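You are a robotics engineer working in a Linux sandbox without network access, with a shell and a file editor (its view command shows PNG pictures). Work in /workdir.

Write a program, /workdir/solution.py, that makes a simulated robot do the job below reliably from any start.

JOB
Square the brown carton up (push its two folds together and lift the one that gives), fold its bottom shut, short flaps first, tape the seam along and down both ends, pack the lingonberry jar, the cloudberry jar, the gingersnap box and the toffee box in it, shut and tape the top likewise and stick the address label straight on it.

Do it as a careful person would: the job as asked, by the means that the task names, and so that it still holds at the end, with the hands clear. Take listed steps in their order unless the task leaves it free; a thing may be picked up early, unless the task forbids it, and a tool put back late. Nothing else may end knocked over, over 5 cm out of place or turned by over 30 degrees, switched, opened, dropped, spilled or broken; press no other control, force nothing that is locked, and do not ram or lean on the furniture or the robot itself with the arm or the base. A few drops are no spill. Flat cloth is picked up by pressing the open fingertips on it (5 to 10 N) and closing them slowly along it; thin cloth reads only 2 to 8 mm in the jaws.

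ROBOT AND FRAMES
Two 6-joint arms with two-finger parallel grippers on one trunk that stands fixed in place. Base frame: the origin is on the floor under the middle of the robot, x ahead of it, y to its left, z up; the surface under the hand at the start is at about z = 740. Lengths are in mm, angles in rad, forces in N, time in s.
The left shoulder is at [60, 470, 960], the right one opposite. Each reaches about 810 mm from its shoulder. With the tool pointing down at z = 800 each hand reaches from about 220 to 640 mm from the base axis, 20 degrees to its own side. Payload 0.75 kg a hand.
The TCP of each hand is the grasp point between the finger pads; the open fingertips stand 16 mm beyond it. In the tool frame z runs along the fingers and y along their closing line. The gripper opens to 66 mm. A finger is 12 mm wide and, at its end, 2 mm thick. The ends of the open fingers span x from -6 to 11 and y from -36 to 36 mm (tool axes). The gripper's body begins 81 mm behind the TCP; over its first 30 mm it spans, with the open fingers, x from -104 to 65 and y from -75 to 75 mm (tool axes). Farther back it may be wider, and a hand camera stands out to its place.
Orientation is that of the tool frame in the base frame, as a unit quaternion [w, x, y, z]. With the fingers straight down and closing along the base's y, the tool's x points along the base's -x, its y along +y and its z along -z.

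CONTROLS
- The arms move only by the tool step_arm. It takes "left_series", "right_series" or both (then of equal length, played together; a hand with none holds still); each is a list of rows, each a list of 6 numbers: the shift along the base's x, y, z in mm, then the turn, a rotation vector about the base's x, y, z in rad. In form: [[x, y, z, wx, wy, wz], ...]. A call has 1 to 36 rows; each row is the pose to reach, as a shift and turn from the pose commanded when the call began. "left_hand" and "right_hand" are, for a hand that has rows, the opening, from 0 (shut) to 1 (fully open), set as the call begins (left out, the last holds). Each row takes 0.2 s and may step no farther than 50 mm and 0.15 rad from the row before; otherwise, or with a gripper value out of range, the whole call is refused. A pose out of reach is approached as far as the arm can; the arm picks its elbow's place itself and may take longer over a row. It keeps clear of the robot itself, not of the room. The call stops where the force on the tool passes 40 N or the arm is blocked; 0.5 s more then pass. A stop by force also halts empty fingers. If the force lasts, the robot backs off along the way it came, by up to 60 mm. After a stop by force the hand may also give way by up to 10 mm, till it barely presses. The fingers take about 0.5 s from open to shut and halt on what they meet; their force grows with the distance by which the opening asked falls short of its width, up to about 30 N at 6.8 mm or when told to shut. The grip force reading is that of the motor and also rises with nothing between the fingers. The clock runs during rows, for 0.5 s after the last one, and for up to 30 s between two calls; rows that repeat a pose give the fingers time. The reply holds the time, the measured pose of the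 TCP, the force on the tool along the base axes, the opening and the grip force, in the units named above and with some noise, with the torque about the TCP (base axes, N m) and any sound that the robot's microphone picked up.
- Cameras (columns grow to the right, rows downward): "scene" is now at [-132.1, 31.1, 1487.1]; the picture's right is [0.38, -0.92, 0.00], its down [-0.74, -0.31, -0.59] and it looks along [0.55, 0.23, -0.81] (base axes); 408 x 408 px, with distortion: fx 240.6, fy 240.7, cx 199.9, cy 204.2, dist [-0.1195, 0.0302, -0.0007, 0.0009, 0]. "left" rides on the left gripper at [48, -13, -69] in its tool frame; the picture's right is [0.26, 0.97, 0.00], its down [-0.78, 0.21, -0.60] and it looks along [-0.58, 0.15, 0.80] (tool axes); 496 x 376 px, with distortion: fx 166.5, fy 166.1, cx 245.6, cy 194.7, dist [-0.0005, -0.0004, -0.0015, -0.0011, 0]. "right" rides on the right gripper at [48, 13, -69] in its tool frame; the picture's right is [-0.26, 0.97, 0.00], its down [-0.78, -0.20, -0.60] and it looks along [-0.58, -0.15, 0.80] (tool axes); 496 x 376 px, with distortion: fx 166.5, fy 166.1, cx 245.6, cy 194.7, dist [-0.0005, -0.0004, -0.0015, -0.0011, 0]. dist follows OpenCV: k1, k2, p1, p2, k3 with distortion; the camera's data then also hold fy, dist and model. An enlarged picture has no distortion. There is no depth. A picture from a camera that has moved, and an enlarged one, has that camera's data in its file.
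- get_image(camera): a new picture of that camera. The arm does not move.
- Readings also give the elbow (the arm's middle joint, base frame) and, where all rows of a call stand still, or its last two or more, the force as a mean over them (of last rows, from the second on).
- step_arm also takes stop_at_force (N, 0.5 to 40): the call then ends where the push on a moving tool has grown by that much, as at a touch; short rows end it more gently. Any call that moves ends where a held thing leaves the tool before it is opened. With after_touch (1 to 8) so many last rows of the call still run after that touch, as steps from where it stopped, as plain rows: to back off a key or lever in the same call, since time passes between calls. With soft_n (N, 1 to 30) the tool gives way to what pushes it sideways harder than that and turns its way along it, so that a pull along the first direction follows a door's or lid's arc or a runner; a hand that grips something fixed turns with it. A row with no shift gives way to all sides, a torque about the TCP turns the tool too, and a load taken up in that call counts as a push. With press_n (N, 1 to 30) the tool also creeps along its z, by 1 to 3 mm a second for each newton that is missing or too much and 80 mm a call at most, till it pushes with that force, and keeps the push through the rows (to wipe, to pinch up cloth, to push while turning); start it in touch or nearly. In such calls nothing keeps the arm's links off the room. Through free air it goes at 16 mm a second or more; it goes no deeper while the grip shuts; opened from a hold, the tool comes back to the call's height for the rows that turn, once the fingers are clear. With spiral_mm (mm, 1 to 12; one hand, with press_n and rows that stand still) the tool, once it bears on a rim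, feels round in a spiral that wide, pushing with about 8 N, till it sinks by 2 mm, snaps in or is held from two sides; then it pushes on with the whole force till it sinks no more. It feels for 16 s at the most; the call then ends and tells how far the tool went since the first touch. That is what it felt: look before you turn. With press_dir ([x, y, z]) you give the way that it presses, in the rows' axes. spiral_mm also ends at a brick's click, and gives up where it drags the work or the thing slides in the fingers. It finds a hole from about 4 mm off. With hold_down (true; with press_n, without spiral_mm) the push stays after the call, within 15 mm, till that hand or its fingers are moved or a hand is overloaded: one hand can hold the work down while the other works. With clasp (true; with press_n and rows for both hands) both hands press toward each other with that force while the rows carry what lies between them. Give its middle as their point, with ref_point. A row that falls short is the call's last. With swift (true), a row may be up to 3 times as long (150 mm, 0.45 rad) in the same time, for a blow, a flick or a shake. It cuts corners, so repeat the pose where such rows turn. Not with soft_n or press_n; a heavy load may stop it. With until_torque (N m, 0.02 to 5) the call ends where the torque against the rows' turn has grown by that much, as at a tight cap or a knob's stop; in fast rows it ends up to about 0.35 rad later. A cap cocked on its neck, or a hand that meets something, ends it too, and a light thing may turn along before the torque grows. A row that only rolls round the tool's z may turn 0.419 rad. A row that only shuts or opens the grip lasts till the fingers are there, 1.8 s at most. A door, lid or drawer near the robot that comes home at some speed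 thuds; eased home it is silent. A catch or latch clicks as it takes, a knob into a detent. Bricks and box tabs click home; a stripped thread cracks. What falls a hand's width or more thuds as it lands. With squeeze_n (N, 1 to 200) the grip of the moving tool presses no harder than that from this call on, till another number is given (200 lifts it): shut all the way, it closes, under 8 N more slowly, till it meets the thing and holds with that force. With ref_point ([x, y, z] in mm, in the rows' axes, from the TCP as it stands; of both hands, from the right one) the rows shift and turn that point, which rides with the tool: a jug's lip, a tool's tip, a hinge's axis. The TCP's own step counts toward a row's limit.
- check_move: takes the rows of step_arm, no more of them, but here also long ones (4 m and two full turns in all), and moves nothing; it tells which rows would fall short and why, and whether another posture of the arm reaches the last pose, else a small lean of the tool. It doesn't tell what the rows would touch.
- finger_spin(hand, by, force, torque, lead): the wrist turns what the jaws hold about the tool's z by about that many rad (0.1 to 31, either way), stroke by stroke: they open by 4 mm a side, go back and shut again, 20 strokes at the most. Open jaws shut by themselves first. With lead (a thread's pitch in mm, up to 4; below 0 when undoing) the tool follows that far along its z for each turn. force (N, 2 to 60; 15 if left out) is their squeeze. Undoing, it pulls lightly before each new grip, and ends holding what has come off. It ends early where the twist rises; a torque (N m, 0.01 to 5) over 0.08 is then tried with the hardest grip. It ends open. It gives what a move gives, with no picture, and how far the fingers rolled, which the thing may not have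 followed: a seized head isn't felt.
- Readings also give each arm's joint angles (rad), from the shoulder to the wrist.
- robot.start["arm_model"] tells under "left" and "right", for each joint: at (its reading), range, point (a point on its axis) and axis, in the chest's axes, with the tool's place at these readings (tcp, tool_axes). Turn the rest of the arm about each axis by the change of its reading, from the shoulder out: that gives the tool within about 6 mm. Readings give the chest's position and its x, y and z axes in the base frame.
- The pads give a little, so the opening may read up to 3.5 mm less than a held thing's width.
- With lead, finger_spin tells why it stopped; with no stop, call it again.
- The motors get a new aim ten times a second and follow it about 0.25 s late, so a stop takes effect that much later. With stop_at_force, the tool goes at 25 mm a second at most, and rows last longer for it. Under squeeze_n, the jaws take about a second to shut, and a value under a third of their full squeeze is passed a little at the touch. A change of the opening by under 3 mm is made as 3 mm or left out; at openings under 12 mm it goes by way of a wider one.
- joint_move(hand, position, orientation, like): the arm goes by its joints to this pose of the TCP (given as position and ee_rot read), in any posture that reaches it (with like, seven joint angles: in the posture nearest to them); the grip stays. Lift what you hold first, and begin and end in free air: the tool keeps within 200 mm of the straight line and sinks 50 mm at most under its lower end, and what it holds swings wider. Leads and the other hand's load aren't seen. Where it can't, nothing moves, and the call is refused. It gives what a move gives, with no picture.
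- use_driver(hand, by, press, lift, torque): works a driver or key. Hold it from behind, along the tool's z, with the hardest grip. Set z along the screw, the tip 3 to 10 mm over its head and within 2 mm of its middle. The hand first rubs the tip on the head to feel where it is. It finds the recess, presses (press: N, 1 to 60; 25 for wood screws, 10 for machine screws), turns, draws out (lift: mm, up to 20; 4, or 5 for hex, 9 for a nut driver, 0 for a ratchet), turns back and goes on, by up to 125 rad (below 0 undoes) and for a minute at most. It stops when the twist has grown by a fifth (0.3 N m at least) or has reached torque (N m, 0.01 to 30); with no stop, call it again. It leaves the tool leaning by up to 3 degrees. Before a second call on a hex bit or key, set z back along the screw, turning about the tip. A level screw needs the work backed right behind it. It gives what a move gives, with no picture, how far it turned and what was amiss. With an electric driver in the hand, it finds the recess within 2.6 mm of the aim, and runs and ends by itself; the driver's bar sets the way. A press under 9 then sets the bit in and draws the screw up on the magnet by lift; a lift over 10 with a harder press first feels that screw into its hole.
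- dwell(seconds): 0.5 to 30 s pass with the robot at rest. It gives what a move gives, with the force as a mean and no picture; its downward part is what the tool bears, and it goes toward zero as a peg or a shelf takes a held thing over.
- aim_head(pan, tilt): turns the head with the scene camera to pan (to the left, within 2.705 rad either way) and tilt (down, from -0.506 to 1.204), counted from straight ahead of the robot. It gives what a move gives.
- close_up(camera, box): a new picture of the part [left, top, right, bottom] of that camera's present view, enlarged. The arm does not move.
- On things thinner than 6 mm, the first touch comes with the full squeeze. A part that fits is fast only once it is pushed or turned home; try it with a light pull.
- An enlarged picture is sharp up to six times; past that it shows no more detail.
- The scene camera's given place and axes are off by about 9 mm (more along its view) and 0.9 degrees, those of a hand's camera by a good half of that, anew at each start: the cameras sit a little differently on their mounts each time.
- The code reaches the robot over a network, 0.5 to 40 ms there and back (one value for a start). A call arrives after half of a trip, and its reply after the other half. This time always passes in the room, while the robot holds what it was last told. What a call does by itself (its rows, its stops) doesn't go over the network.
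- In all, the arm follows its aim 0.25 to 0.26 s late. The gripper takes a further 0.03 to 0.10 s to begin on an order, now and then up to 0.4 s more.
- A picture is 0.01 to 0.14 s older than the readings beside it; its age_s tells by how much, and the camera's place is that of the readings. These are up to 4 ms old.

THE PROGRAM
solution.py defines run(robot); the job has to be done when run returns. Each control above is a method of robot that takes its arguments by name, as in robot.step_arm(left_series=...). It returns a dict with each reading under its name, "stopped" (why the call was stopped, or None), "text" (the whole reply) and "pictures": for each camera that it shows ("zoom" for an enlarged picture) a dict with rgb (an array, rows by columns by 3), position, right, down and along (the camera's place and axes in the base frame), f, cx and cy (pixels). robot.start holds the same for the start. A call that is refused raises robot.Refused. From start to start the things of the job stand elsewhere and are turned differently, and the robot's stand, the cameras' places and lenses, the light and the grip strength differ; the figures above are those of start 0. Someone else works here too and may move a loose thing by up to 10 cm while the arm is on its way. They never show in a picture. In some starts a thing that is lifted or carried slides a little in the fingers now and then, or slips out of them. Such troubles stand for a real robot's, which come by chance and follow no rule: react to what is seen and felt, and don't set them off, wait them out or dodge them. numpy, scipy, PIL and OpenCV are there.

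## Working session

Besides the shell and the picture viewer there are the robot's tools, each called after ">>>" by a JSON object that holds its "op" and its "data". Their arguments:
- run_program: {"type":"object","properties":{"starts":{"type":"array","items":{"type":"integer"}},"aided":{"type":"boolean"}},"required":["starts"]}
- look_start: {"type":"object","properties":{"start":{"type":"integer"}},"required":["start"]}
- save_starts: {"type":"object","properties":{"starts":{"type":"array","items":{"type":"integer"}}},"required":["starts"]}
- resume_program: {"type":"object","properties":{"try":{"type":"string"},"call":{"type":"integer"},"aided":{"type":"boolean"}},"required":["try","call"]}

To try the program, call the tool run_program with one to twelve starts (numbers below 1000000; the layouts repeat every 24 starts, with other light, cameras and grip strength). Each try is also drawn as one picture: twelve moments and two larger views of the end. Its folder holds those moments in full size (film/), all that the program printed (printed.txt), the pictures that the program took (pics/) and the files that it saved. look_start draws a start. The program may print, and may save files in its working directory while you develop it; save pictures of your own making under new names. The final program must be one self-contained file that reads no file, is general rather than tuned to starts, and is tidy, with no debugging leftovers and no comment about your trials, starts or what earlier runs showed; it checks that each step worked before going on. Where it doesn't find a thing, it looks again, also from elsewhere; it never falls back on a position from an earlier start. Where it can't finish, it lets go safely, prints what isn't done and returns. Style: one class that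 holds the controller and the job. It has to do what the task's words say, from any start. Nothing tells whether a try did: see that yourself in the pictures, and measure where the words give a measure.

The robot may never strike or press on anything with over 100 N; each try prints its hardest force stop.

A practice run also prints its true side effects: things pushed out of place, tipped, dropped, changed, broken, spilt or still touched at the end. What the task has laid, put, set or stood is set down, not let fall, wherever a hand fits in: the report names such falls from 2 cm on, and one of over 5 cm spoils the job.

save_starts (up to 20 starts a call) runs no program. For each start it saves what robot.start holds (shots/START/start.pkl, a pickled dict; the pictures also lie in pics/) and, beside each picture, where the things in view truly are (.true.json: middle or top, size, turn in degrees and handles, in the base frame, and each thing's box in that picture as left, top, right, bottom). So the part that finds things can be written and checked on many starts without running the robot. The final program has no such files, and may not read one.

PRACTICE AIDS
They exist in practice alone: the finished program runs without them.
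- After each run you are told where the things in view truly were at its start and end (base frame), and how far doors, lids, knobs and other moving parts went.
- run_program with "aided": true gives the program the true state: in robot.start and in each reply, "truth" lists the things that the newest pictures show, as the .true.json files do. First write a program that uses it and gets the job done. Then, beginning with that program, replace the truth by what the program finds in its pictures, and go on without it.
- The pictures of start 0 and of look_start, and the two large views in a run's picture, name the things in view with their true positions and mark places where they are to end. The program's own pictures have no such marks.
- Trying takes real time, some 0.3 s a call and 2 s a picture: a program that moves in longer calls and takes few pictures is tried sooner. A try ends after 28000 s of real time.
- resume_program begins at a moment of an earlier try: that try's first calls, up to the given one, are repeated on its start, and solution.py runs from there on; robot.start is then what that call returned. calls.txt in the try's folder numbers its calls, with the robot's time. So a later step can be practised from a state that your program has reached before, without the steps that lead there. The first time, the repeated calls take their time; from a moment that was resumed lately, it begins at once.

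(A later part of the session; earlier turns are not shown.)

```bash
cd /workdir; ls; ls dev dev/old; wc -l dev/*.py; cat dev/c0_geom.py
```

```text
__pycache__
dev
pics
runs
shots
solution.py
start0
dev:
007_start20.pkl
007_start8.pkl
a.txt
b.txt
c0_geom.py
c1_motion.py
c2_cal.py
c3_plan.py
c4_shape.py
c5_job.py
cal.py
cal8.pkl
dev.py
drag16.pkl
e1.py
e10.py
e11.py
e12.py
e13.py
e14.py
e15.py
e16.py
e17.py
e18.py
e19.py
e2.py
e20.py
e21.py
e22.py
e23.py
e24.py
e25.py
e26.py
e27.py
e28.py
e29.py
e3.py
e30.py
e31.py
e32.py
e33.py
e34.py
e35.py
e36.py
e37.py
e4.py
e5.py
e7.py
e8.py
e9.py
fit.py
folded49.pkl
fr.py
grip13.pkl
hold36.pkl
hover37.pkl
lay.py
lib.py
mid52.pkl
mk.py
mk.sh
mock.py
mont.py
old
p1.py
p2.py
p3.py
p4.py
p5.py
p6.py
p7.py
p8.py
p9.py
plot.py
pre41.pkl
ready49.pkl
sf32.pkl
sf35.pkl
sn.sh
sq24.pkl
st32.pkl
sv.py
t1.py
t2.py
t3.py
t4.py
t80.pkl
taped40.pkl
tools.py
top37.pkl
vert13.pkl
wt.py
xv.py

dev/old:
c0_geom.py
c1_motion.py
c2_cal.py
c4_v1.py
c5_v1.py
dev.py
   270 dev/c0_geom.py
   184 dev/c1_motion.py
   129 dev/c2_cal.py
   188 dev/c3_plan.py
   406 dev/c4_shape.py
   143 dev/c5_job.py
    60 dev/cal.py
   128 dev/dev.py
    28 dev/e1.py
    25 dev/e10.py
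    28 dev/e11.py
    14 dev/e12.py
    20 dev/e13.py
    21 dev/e14.py
    20 dev/e15.py
    22 dev/e16.py
    16 dev/e17.py
    16 dev/e18.py
    31 dev/e19.py
    28 dev/e2.py
    17 dev/e20.py
    19 dev/e21.py
    22 dev/e22.py
    31 dev/e23.py
    20 dev/e24.py
    15 dev/e25.py
    29 dev/e26.py
    20 dev/e27.py
    29 dev/e28.py
    12 dev/e29.py
    22 dev/e3.py
    24 dev/e30.py
    33 dev/e31.py
     7 dev/e32.py
     9 dev/e33.py
    32 dev/e34.py
    19 dev/e35.py
     5 dev/e36.py
    11 dev/e37.py
    16 dev/e4.py
    27 dev/e5.py
    26 dev/e7.py
    19 dev/e8.py
    33 dev/e9.py
    52 dev/fit.py
    17 dev/fr.py
    26 dev/lay.py
   116 dev/lib.py
    10 dev/mk.py
    49 dev/mock.py
    22 dev/mont.py
    12 dev/p1.py
     8 dev/p2.py
    18 dev/p3.py
    17 dev/p4.py
    11 dev/p5.py
    37 dev/p6.py
    15 dev/p7.py
    14 dev/p8.py
    17 dev/p9.py
    16 dev/plot.py
    12 dev/sv.py
    13 dev/t1.py
    11 dev/t2.py
     9 dev/t3.py
    11 dev/t4.py
    15 dev/tools.py
    44 dev/wt.py
    50 dev/xv.py
  2896 total
import itertools
import math
import re

import cv2
import numpy as np
from scipy.optimize import least_squares
from scipy.spatial.transform import Rotation

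HANDS = ('left', 'right')
SIDE = {'left': -1, 'right': 1}
OTHER = {'left': 'right', 'right': 'left'}
TABLE = 740.0
ITEMS = ('gingersnap box', 'toffee box', 'lingonberry jar', 'cloudberry jar')
UP = np.array([0.0, 0.0, 1.0])
DOWN = np.diag([-1.0, 1.0, -1.0])
FLANGE = np.array([[0.0, 0.0, 1.0], [0.0, 1.0, 0.0], [-1.0, 0.0, 0.0]])
JOINT_RANGE = np.array([[-3.054, 3.054], [-1.815, 1.221], [0.035, 3.106],
                        [-3.054, 3.054], [-1.832, 2.199], [-3.054, 3.054]])
TIP = 16.0                                  # fingertips beyond the TCP


class Failed(Exception):
    """A step of the job can't be done."""


def vec(*values):
    return np.array(values, float)


def unit(v):
    return np.asarray(v, float) / np.linalg.norm(v)


def turn(rotvec):
    return cv2.Rodrigues(np.asarray(rotvec, float))[0]


def turn_of(matrix):
    return Rotation.from_matrix(matrix).as_rotvec()


def about(axis, degrees):
    """Rotation matrices about a coordinate axis, for one angle or many."""
    angle = np.radians(degrees)
    i, j = (axis + 1) % 3, (axis + 2) % 3
    m = np.zeros(np.shape(angle) + (3, 3))
    m[..., axis, axis] = 1
    m[..., i, i] = m[..., j, j] = np.cos(angle)
    m[..., j, i] = np.sin(angle)
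    m[..., i, j] = -m[..., j, i]
    return m


def rx(degrees):
    return about(0, degrees)


def ry(degrees):
    return about(1, degrees)


def rz(degrees):
    return about(2, degrees)


def cos(degrees):
    return math.cos(math.radians(degrees))


def sin(degrees):
    return math.sin(math.radians(degrees))


def bearing(v):
    return math.degrees(math.atan2(v[1], v[0]))


def wrap(degrees, period=360.0):
    return (degrees + period / 2) % period - period / 2


def tool(heading, dip=90.0, roll=0.0):
    """Tool axes for fingers that point along a heading, `dip` degrees below level.
    At roll 0 the jaws close sideways and the hand's camera is underneath."""
    return rz(heading) @ ry(dip - 90) @ DOWN @ rz(roll)


def reaching(point, axes, spot):
    """The tool pose that puts its `spot` (tool axes) at a point."""
    return point - axes @ np.asarray(spot, float), axes


def raised(pose, by):
    return pose[0] + by * UP, pose[1]


def backed(pose, by):
    return pose[0] - by * pose[1][:, 2], pose[1]


def within(frame, pose):
    """A pose that is given in a frame (origin, axes), in the base frame."""
    return frame[0] + frame[1] @ pose[0], frame[1] @ pose[1]


def relative(frame, pose):
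    return frame[1].T @ (pose[0] - frame[0]), frame[1].T @ pose[1]


def carrier(thing, grasp):
    """The tool pose that brings a held thing, which lies at `grasp` in the tool's frame, to a pose."""
    axes = thing[1] @ grasp[1].T
    return thing[0] - axes @ grasp[0], axes


def between(a, b, part):
    return a[0] + part * (b[0] - a[0]), turn(part * turn_of(b[1] @ a[1].T)) @ a[1]


def shoulder_of(hand):
    return vec(60, -470 * SIDE[hand], 960)


def arm_frames(hand, q):
    """Elbow, wrist, the axes of upper arm, forearm and rolled forearm, and the tool's axes."""
    a, side = np.degrees(q), SIDE[hand]
    upper = rz(side * a[..., 0]) @ ry(a[..., 1])
    fore = upper @ ry(a[..., 2] - 90)
    rolled = fore @ rx(side * a[..., 3])
    elbow = shoulder_of(hand) + upper @ vec(60, 0, 300)
    return elbow, elbow + 300 * fore[..., 0], upper, fore, rolled, rolled @ ry(a[..., 4]) @ rx(side * a[..., 5]) @ FLANGE


def forward(hand, q):
    _, wrist, _, _, _, axes = arm_frames(hand, q)
    return wrist + 200 * axes[..., 2], axes


def inverse(hand, position, axes, bend):
    """Joint angles for tool poses, with the wrist bent to the side `bend`, and how far (in mm) they are from a limit."""
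    w = position - 200 * axes[..., 2] - shoulder_of(hand)
    upper, crank, length = math.hypot(60, 300), math.atan2(60, 300), np.linalg.norm(w, axis=-1)
    span = np.clip(length, 50, upper + 299.9)
    yaw = np.arctan2(w[..., 1], w[..., 0])
    q2 = (np.arctan2(np.hypot(w[..., 0], w[..., 1]), w[..., 2]) - crank
          - np.arccos((upper**2 + span**2 - 9e4) / (2 * upper * span)))
    q3 = math.pi + crank - np.arccos((upper**2 + 9e4 - span**2) / (600 * upper))
    m = np.swapaxes(rz(np.degrees(yaw)) @ ry(np.degrees(q2 + q3) - 90), -1, -2) @ axes @ FLANGE.T
    q = np.stack([SIDE[hand] * yaw, q2, q3, SIDE[hand] * np.arctan2(bend * m[..., 1, 0], -bend * m[..., 2, 0]),
                  bend * np.arccos(np.clip(m[..., 0, 0], -1, 1)),
                  SIDE[hand] * np.arctan2(bend * m[..., 0, 1], bend * m[..., 0, 2])], axis=-1)
    free = np.minimum(q - JOINT_RANGE[:, 0], JOINT_RANGE[:, 1] - q).min(axis=-1)
    return q, np.minimum(upper + 286 - length, 150 * np.minimum(free - 0.06, np.abs(q[..., 4]) - 0.1))


def subdivide(paths, stride, swing):
    """Poses along straight lines through each hand's poses, the hands in step: positions and axes."""
    length = max(len(p) for p in paths.values())
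    lines = {}
    for hand, path in paths.items():
        path = list(path) + [path[-1]] * (length + (length == 1) - len(path))
        p, r = np.array([x[0] for x in path]), np.array([x[1] for x in path])
        lines[hand] = p, r, np.diff(p, axis=0), turn_of(r[1:] @ np.swapaxes(r[:-1], 1, 2))
    counts = np.max([np.maximum(np.linalg.norm(d, axis=1) / stride, np.linalg.norm(w, axis=1) / swing)
                     for _, _, d, w in lines.values()], axis=0)
    counts = np.maximum(1, np.ceil(counts - 1e-6)).astype(int)
    leg = np.r_[0, np.repeat(np.arange(len(counts)), counts)]
    part = np.concatenate([[0]] + [np.arange(1, n + 1) / n for n in counts])[:, None]
    return {h: (p[leg] + d[leg] * part, Rotation.from_rotvec(w[leg] * part).as_matrix() @ r[leg])
            for h, (p, r, d, w) in lines.items()}


def joint_axes(hand, q):
    """A point on each joint's axis, and the axes' directions."""
    elbow, wrist, upper, fore, rolled, axes = arm_frames(hand, q)
    side, shoulder = SIDE[hand], shoulder_of(hand)
    return (np.array([shoulder, shoulder, elbow, wrist, wrist, wrist]),
            np.array([side * UP, upper[:, 1], upper[:, 1], side * fore[:, 0], rolled[:, 1], side * axes[:, 2]]))


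def joint_torques(pivots, directions, point, force):
    """The torque (N m) of a force at a point about each joint."""
    return (np.cross(point - pivots, force) * directions).sum(axis=1) / 1000


def arm_weight(hand, q):
    pivots, directions = joint_axes(hand, q)
    shoulder, elbow, wrist = pivots[1:4]
    masses = ((0.8, shoulder + 0.7 * (elbow - shoulder), 1), (0.75, elbow + 0.6 * (wrist - elbow), 2),
              (0.72, wrist + forward(hand, q)[1] @ vec(-8, 0, 90), 5))
    return sum(joint_torques(pivots, directions, at, -9.81 * mass * UP) * (np.arange(6) <= link) for mass, at, link in masses)


def block(low, high):
    """A box as its middle, axes and half sizes."""
    low, high = vec(*low), vec(*high)
    return (low + high) / 2, np.eye(3), np.abs(high - low) / 2


def placed(frame, boxes):
    return [(*within(frame, b), b[2]) for b in boxes]


def skin(boxes, step):
    """Points on the faces of boxes."""
    points = []
    for middle, axes, half in boxes:
        grid = np.stack(np.meshgrid(*[np.linspace(-1, 1, 2 + int(2 * h / step)) for h in half]), -1).reshape(-1, 3)
        points.append(middle + (grid[np.abs(grid).max(axis=1) > 0.999] * half) @ axes.T)
    return np.concatenate(points)


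def gaps(points, boxes, far=60.0):
    """For each set of points its least distance from the boxes, below zero inside them."""
    least = np.full(len(points), far)
    low, high = points.min(axis=1), points.max(axis=1)
    for middle, axes, half in boxes:
        extent = np.abs(axes) @ half + far
        near = ((low < middle + extent) & (high > middle - extent)).all(axis=1)
        if near.any():
            d = np.abs((points[near] - middle) @ axes) - half
            outside = np.maximum(d, 0)
            distance = np.sqrt(np.einsum('ijk,ijk->ij', outside, outside))
            distance += np.minimum(np.maximum(np.maximum(d[..., 0], d[..., 1]), d[..., 2]), 0)
            least[near] = np.minimum(least[near], distance.min(axis=1))
    return least


def project(view, points):
    p = np.atleast_2d(points) - view['position']
    depth = np.maximum(p @ view['along'], 1e-3)
    x, y = p @ view['right'] / depth, p @ view['down'] / depth
    if 'dist' in view:
        k1, k2, p1, p2, k3 = view['dist']
        r2 = np.minimum(x * x + y * y, 4.0)
        gain = 1 + r2 * (k1 + r2 * (k2 + r2 * k3))
        x, y = (x * gain + 2 * p1 * x * y + p2 * (r2 + 2 * x * x),
                y * gain + p1 * (r2 + 2 * y * y) + 2 * p2 * x * y)
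    return np.column_stack([view['f'] * x + view['cx'], view.get('fy', view['f']) * y + view['cy']])


def rays(view, pixels):
    pixels = np.atleast_2d(np.asarray(pixels, float))
    n = (pixels - (view['cx'], view['cy'])) / (view['f'], view.get('fy', view['f']))
    if 'dist' in view:
        n = cv2.undistortPoints(n[:, None, :], np.eye(3), np.asarray(view['dist'], float))[:, 0, :]
    d = n[:, :1] * view['right'] + n[:, 1:] * view['down'] + view['along']
    return d / np.linalg.norm(d, axis=1, keepdims=True)


def on_level(view, pixels, z):
    d = rays(view, pixels)
    return view['position'] + d * ((z - view['position'][2]) / d[:, 2])[:, None]


def displaced(view, position, rotation):
    """The same picture, taken from `position` by the camera turned by `rotation`."""
    return {**view, 'position': position, **{k: rotation @ view[k] for k in ('right', 'down', 'along')}}


def resample(view, origin, across, along, size):
    """The picture as it falls on a plane: pixel (u, v) shows origin + u * across + v * along."""
    u, v = np.meshgrid(np.arange(size[0]), np.arange(size[1]))
    points = origin + u.reshape(-1, 1) * across + v.reshape(-1, 1) * along
    pixels = np.clip(project(view, points), -50, 5000).astype(np.float32).reshape(size[1], size[0], 2)
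    return cv2.remap(view['rgb'], pixels, None, cv2.INTER_LINEAR)
```

```bash
cd /workdir/dev; cat c1_motion.py c2_cal.py
```

```text
class Motion:
    SAG = vec(0, -3.3, -1.1, 0, 0, 0) / 1000              # rad for each N m of the arm's weight
    RUB = vec(2.2, 7.0, 7.5, 3.0, 3.0, 2.6) / 1000        # rad that a joint trails its command
    GIVE = vec(4, 4, 6, 37, 37, 60) / 1000                # rad for each N m of a load
    RUB_LOADED = vec(0, 1.5, 0, 0, 0, 0) / 1000           # and more for each N m

    def init_motion(self, robot):
        self.robot = robot
        self.reading = robot.start
        self.joint_error = {h: np.zeros(6) for h in HANDS}
        self.mount_error = {c: np.zeros(6) for c in HANDS + ('scene',)}
        self.aim, self.sent, self.slack, self.trim = {}, {}, {}, {}
        self.grasp = None
        self.opening = {h: 66.0 for h in HANDS}
        self.held = {h: [] for h in HANDS}
        self.world = {}
        for hand in HANDS:
            self.restart(hand)
            self.resync(hand)

    # ------------------------------------------------------------------ arms

    def call(self, name, **arguments):
        reply = getattr(self.robot, name)(**arguments)
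        if 'left_position' in reply:
            self.reading = reply
        return reply

    def heard(self):
        return ' '.join(line for line in self.reading['text'].splitlines() if line.startswith('heard'))

    def read_joints(self, hand):
        return np.delete(np.array(self.reading[hand + '_joint angles'], float), 2)

    def joints(self, hand):
        return self.read_joints(hand) + self.joint_error[hand]

    def pose(self, hand):
        return forward(hand, self.joints(hand))

    def aimed(self, hand):
        return forward(hand, self.aim[hand])

    def width(self, hand):
        return self.reading[hand + '_gripper_width']

    def restart(self, hand):
        """Take the arm's present pose as the commanded one."""
        self.aim[hand] = self.joints(hand)
        self.sent[hand] = self.read_joints(hand)
        self.slack[hand] = np.zeros(6)
        self.trim[hand] = np.zeros(6)

    def resync(self, hand):
        """In free air: reckon the commanded pose anew from the reading."""
        self.aim[hand] = self.joints(hand)
        self.trim[hand] = np.zeros(6)
        self.sent[hand] = self.order(hand, self.aim[hand])

    def order(self, hand, q):
        """The joint command that brings the soft, rubbing joints to the true angles q."""
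        self.slack[hand] = np.clip(self.slack[hand] + (q - self.aim[hand]) / 0.002, -1, 1)
        self.trim[hand] = self.trim[hand] * np.exp(-np.abs(q - self.aim[hand]) / 0.08)
        self.aim[hand] = q
        weight = arm_weight(hand, q)
        rubbing = self.slack[hand] * (self.RUB + self.RUB_LOADED * np.abs(weight))
        load = 0.0
        if hand == 'right' and self.grasp is not None:
            load = joint_torques(*joint_axes(hand, q), within(forward(hand, q), self.grasp)[0], -3.0 * UP)
        return q - self.joint_error[hand] + self.SAG * weight - self.GIVE * load + rubbing + self.trim[hand]

    def send(self, orders, grips=None, **options):
        """Play lists of joint commands; says whether the arms went through without a stop."""
        hands = list(orders)
        self.opening.update(grips or {})
        last = {h: self.sent[h] for h in hands}
        rows = []
        for step in zip(*orders.values()):
            step = dict(zip(hands, step))
            parts = max(self.row_count(h, last[h], step[h]) for h in hands)
            rows += [{h: last[h] + (step[h] - last[h]) * (k + 1) / parts for h in hands} for k in range(parts)]
            last = step
        while rows:
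            series = {h: [] for h in hands}
            begin = {h: forward(h, self.sent[h]) for h in hands}
            count = 0
            for row in rows[:36]:
                poses = {h: forward(h, row[h]) for h in hands}
                turns = {h: turn_of(poses[h][1] @ begin[h][1].T) for h in hands}
                if max(np.linalg.norm(t) for t in turns.values()) > 2.8:
                    break
                for h in hands:
                    series[h].append([float(v) for v in (*(poses[h][0] - begin[h][0]), *turns[h])])
                count += 1
            arguments = {h + '_series': series[h] for h in hands}
            arguments.update({h + '_hand': float(np.clip(w / 66.0, 0, 1)) for h, w in (grips or {}).items()})
            if self.call('step_arm', **arguments, **options)['stopped']:
                for h in hands:
                    self.restart(h)
                return False
            self.sent.update(rows[count - 1])
            rows = rows[count:]
            short = [h for h in hands if re.search(rf'{h} hand out of reach.*row {count}\b', self.reading['text'])]
            for h in short:
                self.resync(h)
            if short:
                return False
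        return True

    @staticmethod
    def row_count(hand, q0, q1):
        p, r = forward(hand, np.linspace(q0, q1, 7))
        turns = turn_of(r[1:] @ np.swapaxes(r[:-1], 1, 2))
        return max(1, math.ceil(6 * max(np.linalg.norm(np.diff(p, axis=0), axis=1).max() / 46,
                                        np.linalg.norm(turns, axis=1).max() / 0.138)))

    def play(self, tracks, grips=None, rest=0, **options):
        """Play lists of true joint angles, one list a hand; the shorter list waits at its end."""
        length = max(len(t) for t in tracks.values()) + rest
        orders = {h: [self.order(h, t[min(i, len(t) - 1)]) for i in range(length)] for h, t in tracks.items()}
        return self.send(orders, grips, **options)

    def trace(self, paths, stride=20.0, swing=0.09):
        """Joint tracks along straight lines through poses (position, axes), the hands in step."""
        tracks = {}
        for hand, poses in subdivide({h: [self.aimed(h), *p] for h, p in paths.items()}, stride, swing).items():
            track, room = inverse(hand, *poses, np.sign(self.aim[hand][4]))
            if room[1:].min() < min(-11, room[0] - 1) or np.abs(np.diff(track, axis=0)).max() > 1.2:
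                raise Failed(f'the {hand} hand cannot reach {np.round(paths[hand][-1][0])}')
            tracks[hand] = list(track[1:])
        return tracks

    def follow(self, paths, stride=20.0, swing=0.09, grips=None, **options):
        return self.play(self.trace(paths, stride, swing), grips, **options)

    def move(self, hand, position, axes=None, grip=None, **options):
        axes = self.aimed(hand)[1] if axes is None else axes
        return self.follow({hand: [(position, axes)]}, grips=None if grip is None else {hand: grip}, **options)

    def shift(self, hand, by, **options):
        return self.move(hand, self.aimed(hand)[0] + by, **options)

    def grip(self, grips, rows=3, **options):
        return self.send({h: [self.sent[h]] * rows for h in grips}, grips, **options)

    def lag(self, hand):
        """How far the TCP is behind its aim."""
        return self.aimed(hand)[0] - self.pose(hand)[0]

    def settle(self, *hands, within=1.0):
        """In free air: take out what is left between aim and reading."""
        for _ in range(3):
            off = [h for h in hands if np.linalg.norm(self.lag(h)) > within
                   or np.abs(self.aim[h] - self.joints(h)).max() > 0.012 * within]
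            if not off:
                return
            orders = {}
            for h in off:
                miss = self.aim[h] - self.joints(h)
                moving = np.abs(miss) > 0.0012
                self.trim[h] = self.trim[h] + np.where(moving, miss, 0)
                self.slack[h] = np.where(moving, np.sign(miss), self.slack[h])
                orders[h] = [self.order(h, self.aim[h])] * 2
            self.send(orders)

    # --------------------------------------------------------------- cameras

    def corrected(self, camera, picture, q=None, joint_error=None, mount=None):
        """A picture with its camera's true place."""
        mount = self.mount_error[camera] if mount is None else mount
        if camera == 'scene':
            axes = np.column_stack([picture['right'], picture['down'], picture['along']])
            return displaced(picture, picture['position'] + axes @ mount[:3], axes @ turn(mount[3:]) @ axes.T)
        q = self.read_joints(camera) if q is None else q
        joint_error = self.joint_error[camera] if joint_error is None else joint_error
        (p0, r0), (p1, r1) = forward(camera, q), forward(camera, q + joint_error)
        return displaced(picture, p1 + r1 @ (r0.T @ (picture['position'] - p0) + mount[:3]), r1 @ turn(mount[3:]) @ r0.T)

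    def picture(self, camera):
        return self.call('get_image', camera=camera)['pictures'][camera]

    def enlarged(self, camera, box):
        return self.call('close_up', camera=camera, box=[int(round(v)) for v in box])['pictures']['zoom']


class Calib:
    MAP_ORIGIN, MAP_STEP, MAP_SIZE = vec(900, 720, TABLE), 1.5, (1040, 480)

    # ----------------------------------------------------------- calibration

    def table_map(self, view):
        return resample(view, self.MAP_ORIGIN, vec(0, -self.MAP_STEP, 0), vec(-self.MAP_STEP, 0, 0), self.MAP_SIZE)

    def map_points(self, pixels):
        return self.MAP_ORIGIN - self.MAP_STEP * np.column_stack([pixels[:, 1], pixels[:, 0], 0 * pixels[:, 0]])

    @staticmethod
    def grain(image):
        """The wood's pattern without the shading, and where there is wood."""
        f = image.astype(np.float32) + 4
        wood = (f[..., 0] > 1.08 * f[..., 1]) & (f[..., 1] > 1.05 * f[..., 2]) & (f[..., 0] > 35)
        wood = cv2.erode(wood.astype(np.uint8), np.ones((5, 5), np.uint8)).astype(np.float32)
        level = np.log(f[..., 1] + f[..., 2]) * wood
        fine, coarse = (cv2.GaussianBlur(level, (0, 0), s) / (cv2.GaussianBlur(wood, (0, 0), s) + 1e-4) for s in (1, 6))
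        return np.clip(fine - coarse, -0.1, 0.1) * wood, wood

    def match_grain(self, reference, view, search):
        """Pixels of a hand's picture, and the points of the table's map that they show."""
        pattern, wood = self.grain(self.table_map(view))
        half, pairs = 14, []
        edge = half + search
        for v in range(edge, self.MAP_SIZE[1] - edge, 12):
            for u in range(edge, self.MAP_SIZE[0] - edge, 12):
                patch = np.s_[v - half:v + half + 1, u - half:u + half + 1]
                away = self.MAP_ORIGIN - self.MAP_STEP * vec(v, u, 0) - view['position']
                if math.hypot(away[0], away[1]) > -1.8 * away[2] or wood[patch].mean() < 0.95:
                    continue
                score = cv2.matchTemplate(reference[v - edge:v + edge + 1, u - edge:u + edge + 1], pattern[patch],
                                          cv2.TM_CCOEFF_NORMED)
                _, best, _, (i, j) = cv2.minMaxLoc(score)
                if best < 0.55 or not (0 < i < 2 * search and 0 < j < 2 * search):
                    continue
                bend_u, bend_v = 2 * best - score[j, i - 1] - score[j, i + 1], 2 * best - score[j - 1, i] - score[j + 1, i]
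                if min(bend_u, bend_v) > 0.01:
                    pairs.append((u, v, u + i - search + (score[j, i + 1] - score[j, i - 1]) / (2 * bend_u),
                                  v + j - search + (score[j + 1, i] - score[j - 1, i]) / (2 * bend_v)))
        return np.array(pairs, float).reshape(-1, 4)

    def register(self, reference, view, search):
        """Tie a hand's picture to the table's map: pixels and map points, or None."""
        x = np.zeros(6)
        for reach in (search, 8, 4):
            current = displaced(view, view['position'] + x[:3], turn(x[3:]))
            pairs = self.match_grain(reference, current, reach)
            if len(pairs) < 12:
                return None
            pixels, points = project(current, self.map_points(pairs[:, :2])), self.map_points(pairs[:, 2:])
            good = np.ones(len(pairs), bool)
            if reach == search:
                good = cv2.estimateAffine2D(pairs[:, :2].copy(), pairs[:, 2:].copy(), ransacReprojThreshold=3)[1][:, 0] > 0

            def misses(x, keep):
                return project(displaced(view, view['position'] + x[:3], turn(x[3:])), points[keep]) - pixels[keep]

            x = least_squares(lambda x: np.r_[misses(x, good).ravel(), x[:3] / 30, x[3:] / 0.1], x, loss='cauchy',
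                              f_scale=0.6, x_scale=[1, 1, 1, 0.004, 0.004, 0.004]).x
        good = np.linalg.norm(misses(x, slice(None)), axis=1) < 1.0
        if good.sum() < max(14, 0.5 * len(good)):
            return None
        keep = np.flatnonzero(good)[np.linspace(0, good.sum() - 1, min(30, good.sum())).astype(int)]
        return pixels[keep], points[keep]

    def adjust(self, overview, ties):
        """Fit the joints' and the cameras' errors to all the ties between the hands' pictures and the overview."""
        spread = np.r_[6, 6, 14, [0.011] * 3, *[np.r_[0.02, 0.015, 0.015, [0.04] * 3, 4, 4, 6, [0.007] * 3]] * 2]

        def misses(x):
            scene = self.corrected('scene', overview, mount=x[:6])
            out = [x / spread]
            for hand, picture, q, pixels, scene_pixels in ties:
                own = x[6:18] if hand == 'left' else x[18:]
                view = self.corrected(hand, picture, q, own[:6], own[6:])
                out.append((project(view, on_level(scene, scene_pixels, TABLE)) - pixels).ravel() / 3)
            return np.concatenate(out)

        first = np.r_[self.mount_error['scene'], *[np.r_[self.joint_error[h], self.mount_error[h]] for h in HANDS]]
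        fit = least_squares(misses, first, loss='soft_l1', f_scale=0.5, x_scale=spread)
        self.mount_error['scene'] = fit.x[:6]
        for hand, own in zip(HANDS, (fit.x[6:18], fit.x[18:])):
            self.aim[hand] = self.aim[hand] + own[:6] - self.joint_error[hand]
            self.joint_error[hand], self.mount_error[hand] = own[:6], own[6:]
        return 3 * np.median(np.abs(fit.fun[len(spread):]))

    def calibrate(self):
        """The hands' cameras and the head's camera look at the same wood from several postures."""
        self.park(*HANDS)
        self.call('aim_head', pan=0.0, tilt=0.85)
        overview = self.picture('scene')
        self.tiles = []
        mosaic = np.zeros(self.MAP_SIZE[::-1] + (3,), np.uint8)
        for y in (380, -30, -440):
            u, v = project(overview, vec(470, y, TABLE))[0]
            u = np.clip(u, 63, overview['rgb'].shape[1] - 63)
            self.tiles.append(self.enlarged('scene', (u - 62, v - 62, u + 62, v + 62)))
            part = self.table_map(self.tiles[-1])
            seen = cv2.erode(part.max(axis=2), np.ones((5, 5), np.uint8)) > 0
            mosaic[seen] = part[seen]
        reference, _ = self.grain(mosaic)
        ties = []
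        postures = ((420, 440, 960, 0, 85, 0), (430, 330, 940, 50, 60, 10), (400, 400, 930, 30, 70, 95),
                    (330, 190, 940, 85, 65, 60), (400, 170, 930, 65, 50, -20), (470, 300, 920, 20, 55, -85),
                    (500, 450, 900, -20, 65, -60), (380, 330, 910, 80, 95, 0), (420, 260, 930, 95, 35, 100))
        for x, y, z, heading, dip, roll in postures:
            self.travel({h: self.posture(h, (vec(x, -s * y, z), tool(s * heading, dip, -s * roll))) for h, s in SIDE.items()})
            for hand in HANDS:
                picture = self.picture(hand)
                known = any(t[0] == hand for t in ties)
                guess = self.corrected(hand, picture)
                drift = self.corrected('scene', overview)
                centre = np.r_[guess['position'][:2], TABLE]
                offset = on_level(overview, project(drift, centre), TABLE)[0] - centre
                guess['position'] = guess['position'] + offset
                found = self.register(reference, guess, 20 if known else 40)
                print(hand, None if found is None else len(found[0]))
                if found is not None:
                    ties.append((hand, picture, self.read_joints(hand), found[0], project(overview, found[1])))
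            if ties:
                miss = self.adjust(overview, ties)
        self.ties, self.overview = ties, overview
        print('miss', miss)
        if min(sum(t[0] == h for t in ties) for h in HANDS) < 4 or miss > 2.0:
            raise Failed('the hands could not be calibrated on the table')
```

```bash
cd /workdir/dev; cat c3_plan.py
```

```text
class Planner:
    BODY = [block((-300, -640, 0), (178, 640, 838))] + [block((-90, y - 110, 800), (135, y + 110, 1000)) for y in (-470, 470)]
    PALM = [block((-38, -76, -101), (19, 76, -76)), block((-115, -22, -141), (-38, 22, -95)),
            block((19, -30, -92), (65, 30, -72)), block((-32, -38, -137), (24, 38, -101)),
            block((-28, -30, -225), (28, 30, -137))]
    PALM_SKIN = skin(PALM, 26)
    FOREARM = skin([block((-30, -32, -28), (290, 32, 28))], 45)

    # -------------------------------------------------------------- planning

    @staticmethod
    def finger_points(opening):
        """Points on the fingers, and which of them belong to the tips."""
        points = []
        for z in (16, 4, -8, -21, -34, -48, -62, -76):
            low, high = np.interp(z, (-57, 16), (-27, -6)), np.interp(z, (-57, 16), (27, 11))
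            for y in (opening / 2, min(76, opening / 2 + 3 + 0.466 * (16 - z))):
                points += [(x, s * y, z) for x in (low, high) for s in (1, -1)]
        points = np.array(points)
        return points, points[:, 2] > -25

    def arm_boxes(self, hand, q, opening=None, held=None):
        elbow, _, upper, fore, _, _ = arm_frames(hand, q)
        half = (self.opening[hand] if opening is None else opening) / 2
        fingers = [block((-13, -half - 14, -10), (16, half + 14, 16)), block((-27, -half - 38, -76), (27, half + 38, -10))]
        return (placed(forward(hand, q), self.PALM + fingers + (self.held[hand] if held is None else held))
                + placed((elbow, fore), [block((-35, -35, -32), (300, 35, 32))])
                + placed((shoulder_of(hand), upper), [block((-35, -50, 0), (80, 50, 330))]))

    def obstacles(self, *without):
        return self.BODY + [b for name, boxes in self.world.items() if name not in without for b in boxes]

    def clearance(self, hand, track, avoid, touch=None, opening=None, held=None):
        """The arm's least distance from the boxes and the table at each posture.
        With `touch`, the fingertips and what they hold may meet those boxes and the table."""
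        elbow, wrist, upper, fore, _, axes = arm_frames(hand, np.asarray(track))
        ahead = np.cross(upper[..., 1], UP)
        fingers, tips = self.finger_points(self.opening[hand] if opening is None else opening)
        held = self.held[hand] if held is None else held
        ends = np.concatenate([fingers[tips]] + ([skin(held, 24)] if held else []))
        turned = np.swapaxes(axes, 1, 2)
        origin = (wrist + 200 * axes[..., 2])[:, None]
        body = origin + np.concatenate([fingers[~tips], self.PALM_SKIN]) @ turned
        ends = origin + ends @ turned
        forearm = elbow[:, None] + self.FOREARM @ np.swapaxes(fore, 1, 2)
        strict = avoid + list(touch or ())
        least = np.min([gaps(body, strict), gaps(forearm, strict), body[..., 2].min(axis=1) - TABLE,
                        gaps(ends, avoid), np.einsum('ij,ij->i', wrist - shoulder_of(hand), ahead) - 70], axis=0)
        if hand == 'right' and self.grasp is not None:      # the gun would swivel in a steep hand
            least = np.minimum(least, 300 * (0.66 - np.abs(axes[:, 2, 2])))
        return least if touch is not None else np.minimum(least, ends[..., 2].min(axis=1) - TABLE)

    def rate(self, paths, avoid, touch=None, openings=None, held=None, beat=-np.inf, bends=None):
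        """How well the hands can follow their poses: the least room (mm) to limits and obstacles, and the tracks."""
        openings, held, score, tracks = openings or {}, held or {}, 40.0, {}
        options = {}
        for hand, poses in subdivide(paths, 30, 0.17).items():
            options[hand] = []
            for bend in (bends[hand],) if bends else (1, -1):
                track, room = inverse(hand, *poses, bend)
                room = room.min() - 60 * max(0.0, np.abs(np.diff(track, axis=0)).max() - 0.5) - 4 * (bend < 0)
                options[hand].append((room, bend, track))
            score = min(score, max(options[hand])[0])
        for hand, found in options.items():
            if score <= beat:
                return score, None
            tracks[hand] = max(found)[2]
            score = min(score, self.clearance(hand, tracks[hand], avoid, touch, openings.get(hand), held.get(hand)).min())
        if len(tracks) == 2 and score > beat:
            for k in np.unique(np.linspace(0, len(tracks['left']) - 1, 6).astype(int)):
                right = self.arm_boxes('right', tracks['right'][k], openings.get('right'), held.get('right'))
                score = min(score, 12 + self.clearance('left', tracks['left'][k:k + 1], [], right, openings.get('left'), []).min())
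        return score, tracks

    def choose(self, variants, avoid, touch=None, enough=20.0, beat=-np.inf, **options):
        """The best of (key, paths) pairs, or the first with enough room: its room, key, paths and tracks.
        Hands that don't depend on each other come with their own (key, path) pairs."""
        best = (beat, None, None, None)
        if isinstance(variants, dict):
            found = {}
            for hand, own in variants.items():
                found[hand] = self.choose(((key, {hand: path}) for key, path in own), avoid, touch, enough, beat, **options)
                if found[hand][2] is None:
                    return best
            return (min(f[0] for f in found.values()), {h: f[1] for h, f in found.items()},
                    {h: f[2][h] for h, f in found.items()}, {h: f[3][h] for h, f in found.items()})
        for key, paths in variants:
            score, tracks = self.rate(paths, avoid, touch, beat=best[0] + 0.5, **options)
            if score > best[0] + 0.5:
                best = (score, key, paths, tracks)
                if score >= enough:
                    break
        return best

    def free_way(self, hand, goal, avoid, opening):
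        """Postures from the arm's present one to `goal` between which it is clear of everything."""
        for margin, tries in ((28, 0), (16, 0), (20, 150), (8, 400)):
            way = self.search_way(hand, goal, avoid, opening, margin, tries)
            if way is not None:
                return way
        raise Failed(f'the {hand} arm finds no free way')

    def search_way(self, hand, goal, avoid, opening, margin, tries):
        start = self.aim[hand]
        ends = np.minimum(self.clearance(hand, [start, goal], avoid, opening=opening) - 1.5, margin)
        tips = forward(hand, np.array([start, goal]))[0]

        def clear(a, b):
            way = np.linspace(a, b, 2 + int(np.abs((b - a) * (1.3, 1.3, 1, 0.5, 0.6, 0.4)).sum() / 0.04))
            away = np.linalg.norm(forward(hand, way)[0][:, None] - tips, axis=2)
            need = np.minimum((ends + np.maximum(away - 15, 0) * margin / 200).min(axis=1), margin)
            for part in (slice(None, None, 5), slice(None)):
                if (self.clearance(hand, way[part], avoid, opening=opening) < need[part]).any():
                    return False
            return True

        def exits(q):
            """Postures just above or behind one."""
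            pose, found = forward(hand, q), [q]
            for up, back in ((50, 0), (0, 60), (60, 60), (130, 0), (130, 90), (220, 40)):
                near, room = inverse(hand, *raised(backed(pose, back), up), np.sign(q[4]))
                if room > 0 and np.abs(near - q).max() < 1.2:
                    found.append(near)
            found += [q + vec(0, -lift, 0, 0, 0, 0) for lift in (0.2, 0.45, 0.8) if q[1] - lift > -1.2]
            return [e for e in found if e is q or clear(q, e)]

        def length(way):
            return np.abs(np.diff(way, axis=0) * (1.3, 1.3, 1, 0.5, 0.6, 0.5)).max(axis=1).sum() + 0.03 * len(way)

        if clear(start, goal):
            return [goal]
        first, last = exits(start), exits(goal)
        for way in sorted(([start, a, b, goal] for a in first for b in last), key=length):
            if clear(way[1], way[2]):
                return way[1:]
        random = np.random.default_rng(1)
        for attempt in range(tries):
            a, b = first[random.integers(len(first))], last[random.integers(len(last))]
            middle = (a + b) / 2 + vec(0, -0.35, 0, 0, 0, 0) + random.normal(size=6) * (0.15 + attempt / 500)
            middle = np.clip(middle, JOINT_RANGE[:, 0] + 0.2, JOINT_RANGE[:, 1] - 0.2)
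            if self.clearance(hand, [middle], avoid, opening=opening)[0] > margin and clear(a, middle) and clear(middle, b):
                return [a, middle, b, goal]
        return None

    def sweep(self, hand, way, pace):
        """A track through postures, easing in and out."""
        way = np.array([self.aim[hand], *way])
        fine = np.concatenate([way[:1]] + [np.linspace(a, b, 25)[1:] for a, b in zip(way, way[1:])])
        p, r = forward(hand, fine)
        steps = np.max([np.linalg.norm(np.diff(p, axis=0), axis=1) / 42, np.abs(np.diff(fine, axis=0)).max(axis=1) / 0.14,
                        np.linalg.norm(turn_of(r[1:] @ np.swapaxes(r[:-1], 1, 2)), axis=1) / 0.125], axis=0)
        rows = np.r_[0, np.cumsum(steps + 1e-6)] / pace
        marks = np.r_[np.linspace(0, rows[-1], math.ceil(rows[-1]) + 1)[1:-1], rows[-1] - min(0.3, rows[-1] / 3), rows[-1]]
        return list(np.column_stack([np.interp(marks, rows, fine[:, j]) for j in range(6)]))

    def travel(self, goals, grips=None, pace=1.0, without=()):
        """Go to joint angles through free air, both arms at once where they keep clear of each other."""
        grips = grips or {}
        avoid = self.obstacles(*without)
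        widths = {**self.opening, **grips}
        if len(goals) == 2:
            tracks = {h: self.sweep(h, self.free_way(h, q, avoid, widths[h]), pace) for h, q in goals.items()}
            pairs = [[t[min(k, len(t) - 1)] for t in (tracks['left'], tracks['right'])]
                     for k in range(max(len(t) for t in tracks.values()))]
            apart = [self.clearance('left', [a], self.arm_boxes('right', b), opening=66)[0] for a, b in pairs]
            if min(apart) < min(25, apart[0] - 2, apart[-1] - 2):
                for hand in sorted(goals, key=lambda h: SIDE[h] * forward(h, goals[h])[0][1]):
                    self.travel({hand: goals[hand]}, {hand: grips[hand]} if hand in grips else None, pace, without)
                return
        else:
            tracks = {h: self.sweep(h, self.free_way(h, q, avoid + self.arm_boxes(OTHER[h], self.aim[OTHER[h]]), widths[h]), pace)
                      for h, q in goals.items()}
        if not self.play(tracks, grips):
            raise Failed('an arm met something on its way')
        for hand, q in goals.items():
            if np.abs(self.joints(hand) - q).max() > 0.15:
                self.resync(hand)
                raise Failed(f'the {hand} arm did not get where it was sent')

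    def posture(self, hand, pose):
        (q, room), (flipped, other) = inverse(hand, *pose, 1), inverse(hand, *pose, -1)
        if max(room, other) < 0:
            raise Failed(f'the {hand} hand cannot reach {np.round(pose[0])}')
        return q if room > 0 else flipped

    def park(self, *hands, pace=1.0):
        self.travel({h: self.posture(h, (vec(300, -520 * SIDE[h], 1090), DOWN)) for h in hands}, pace=pace)
```

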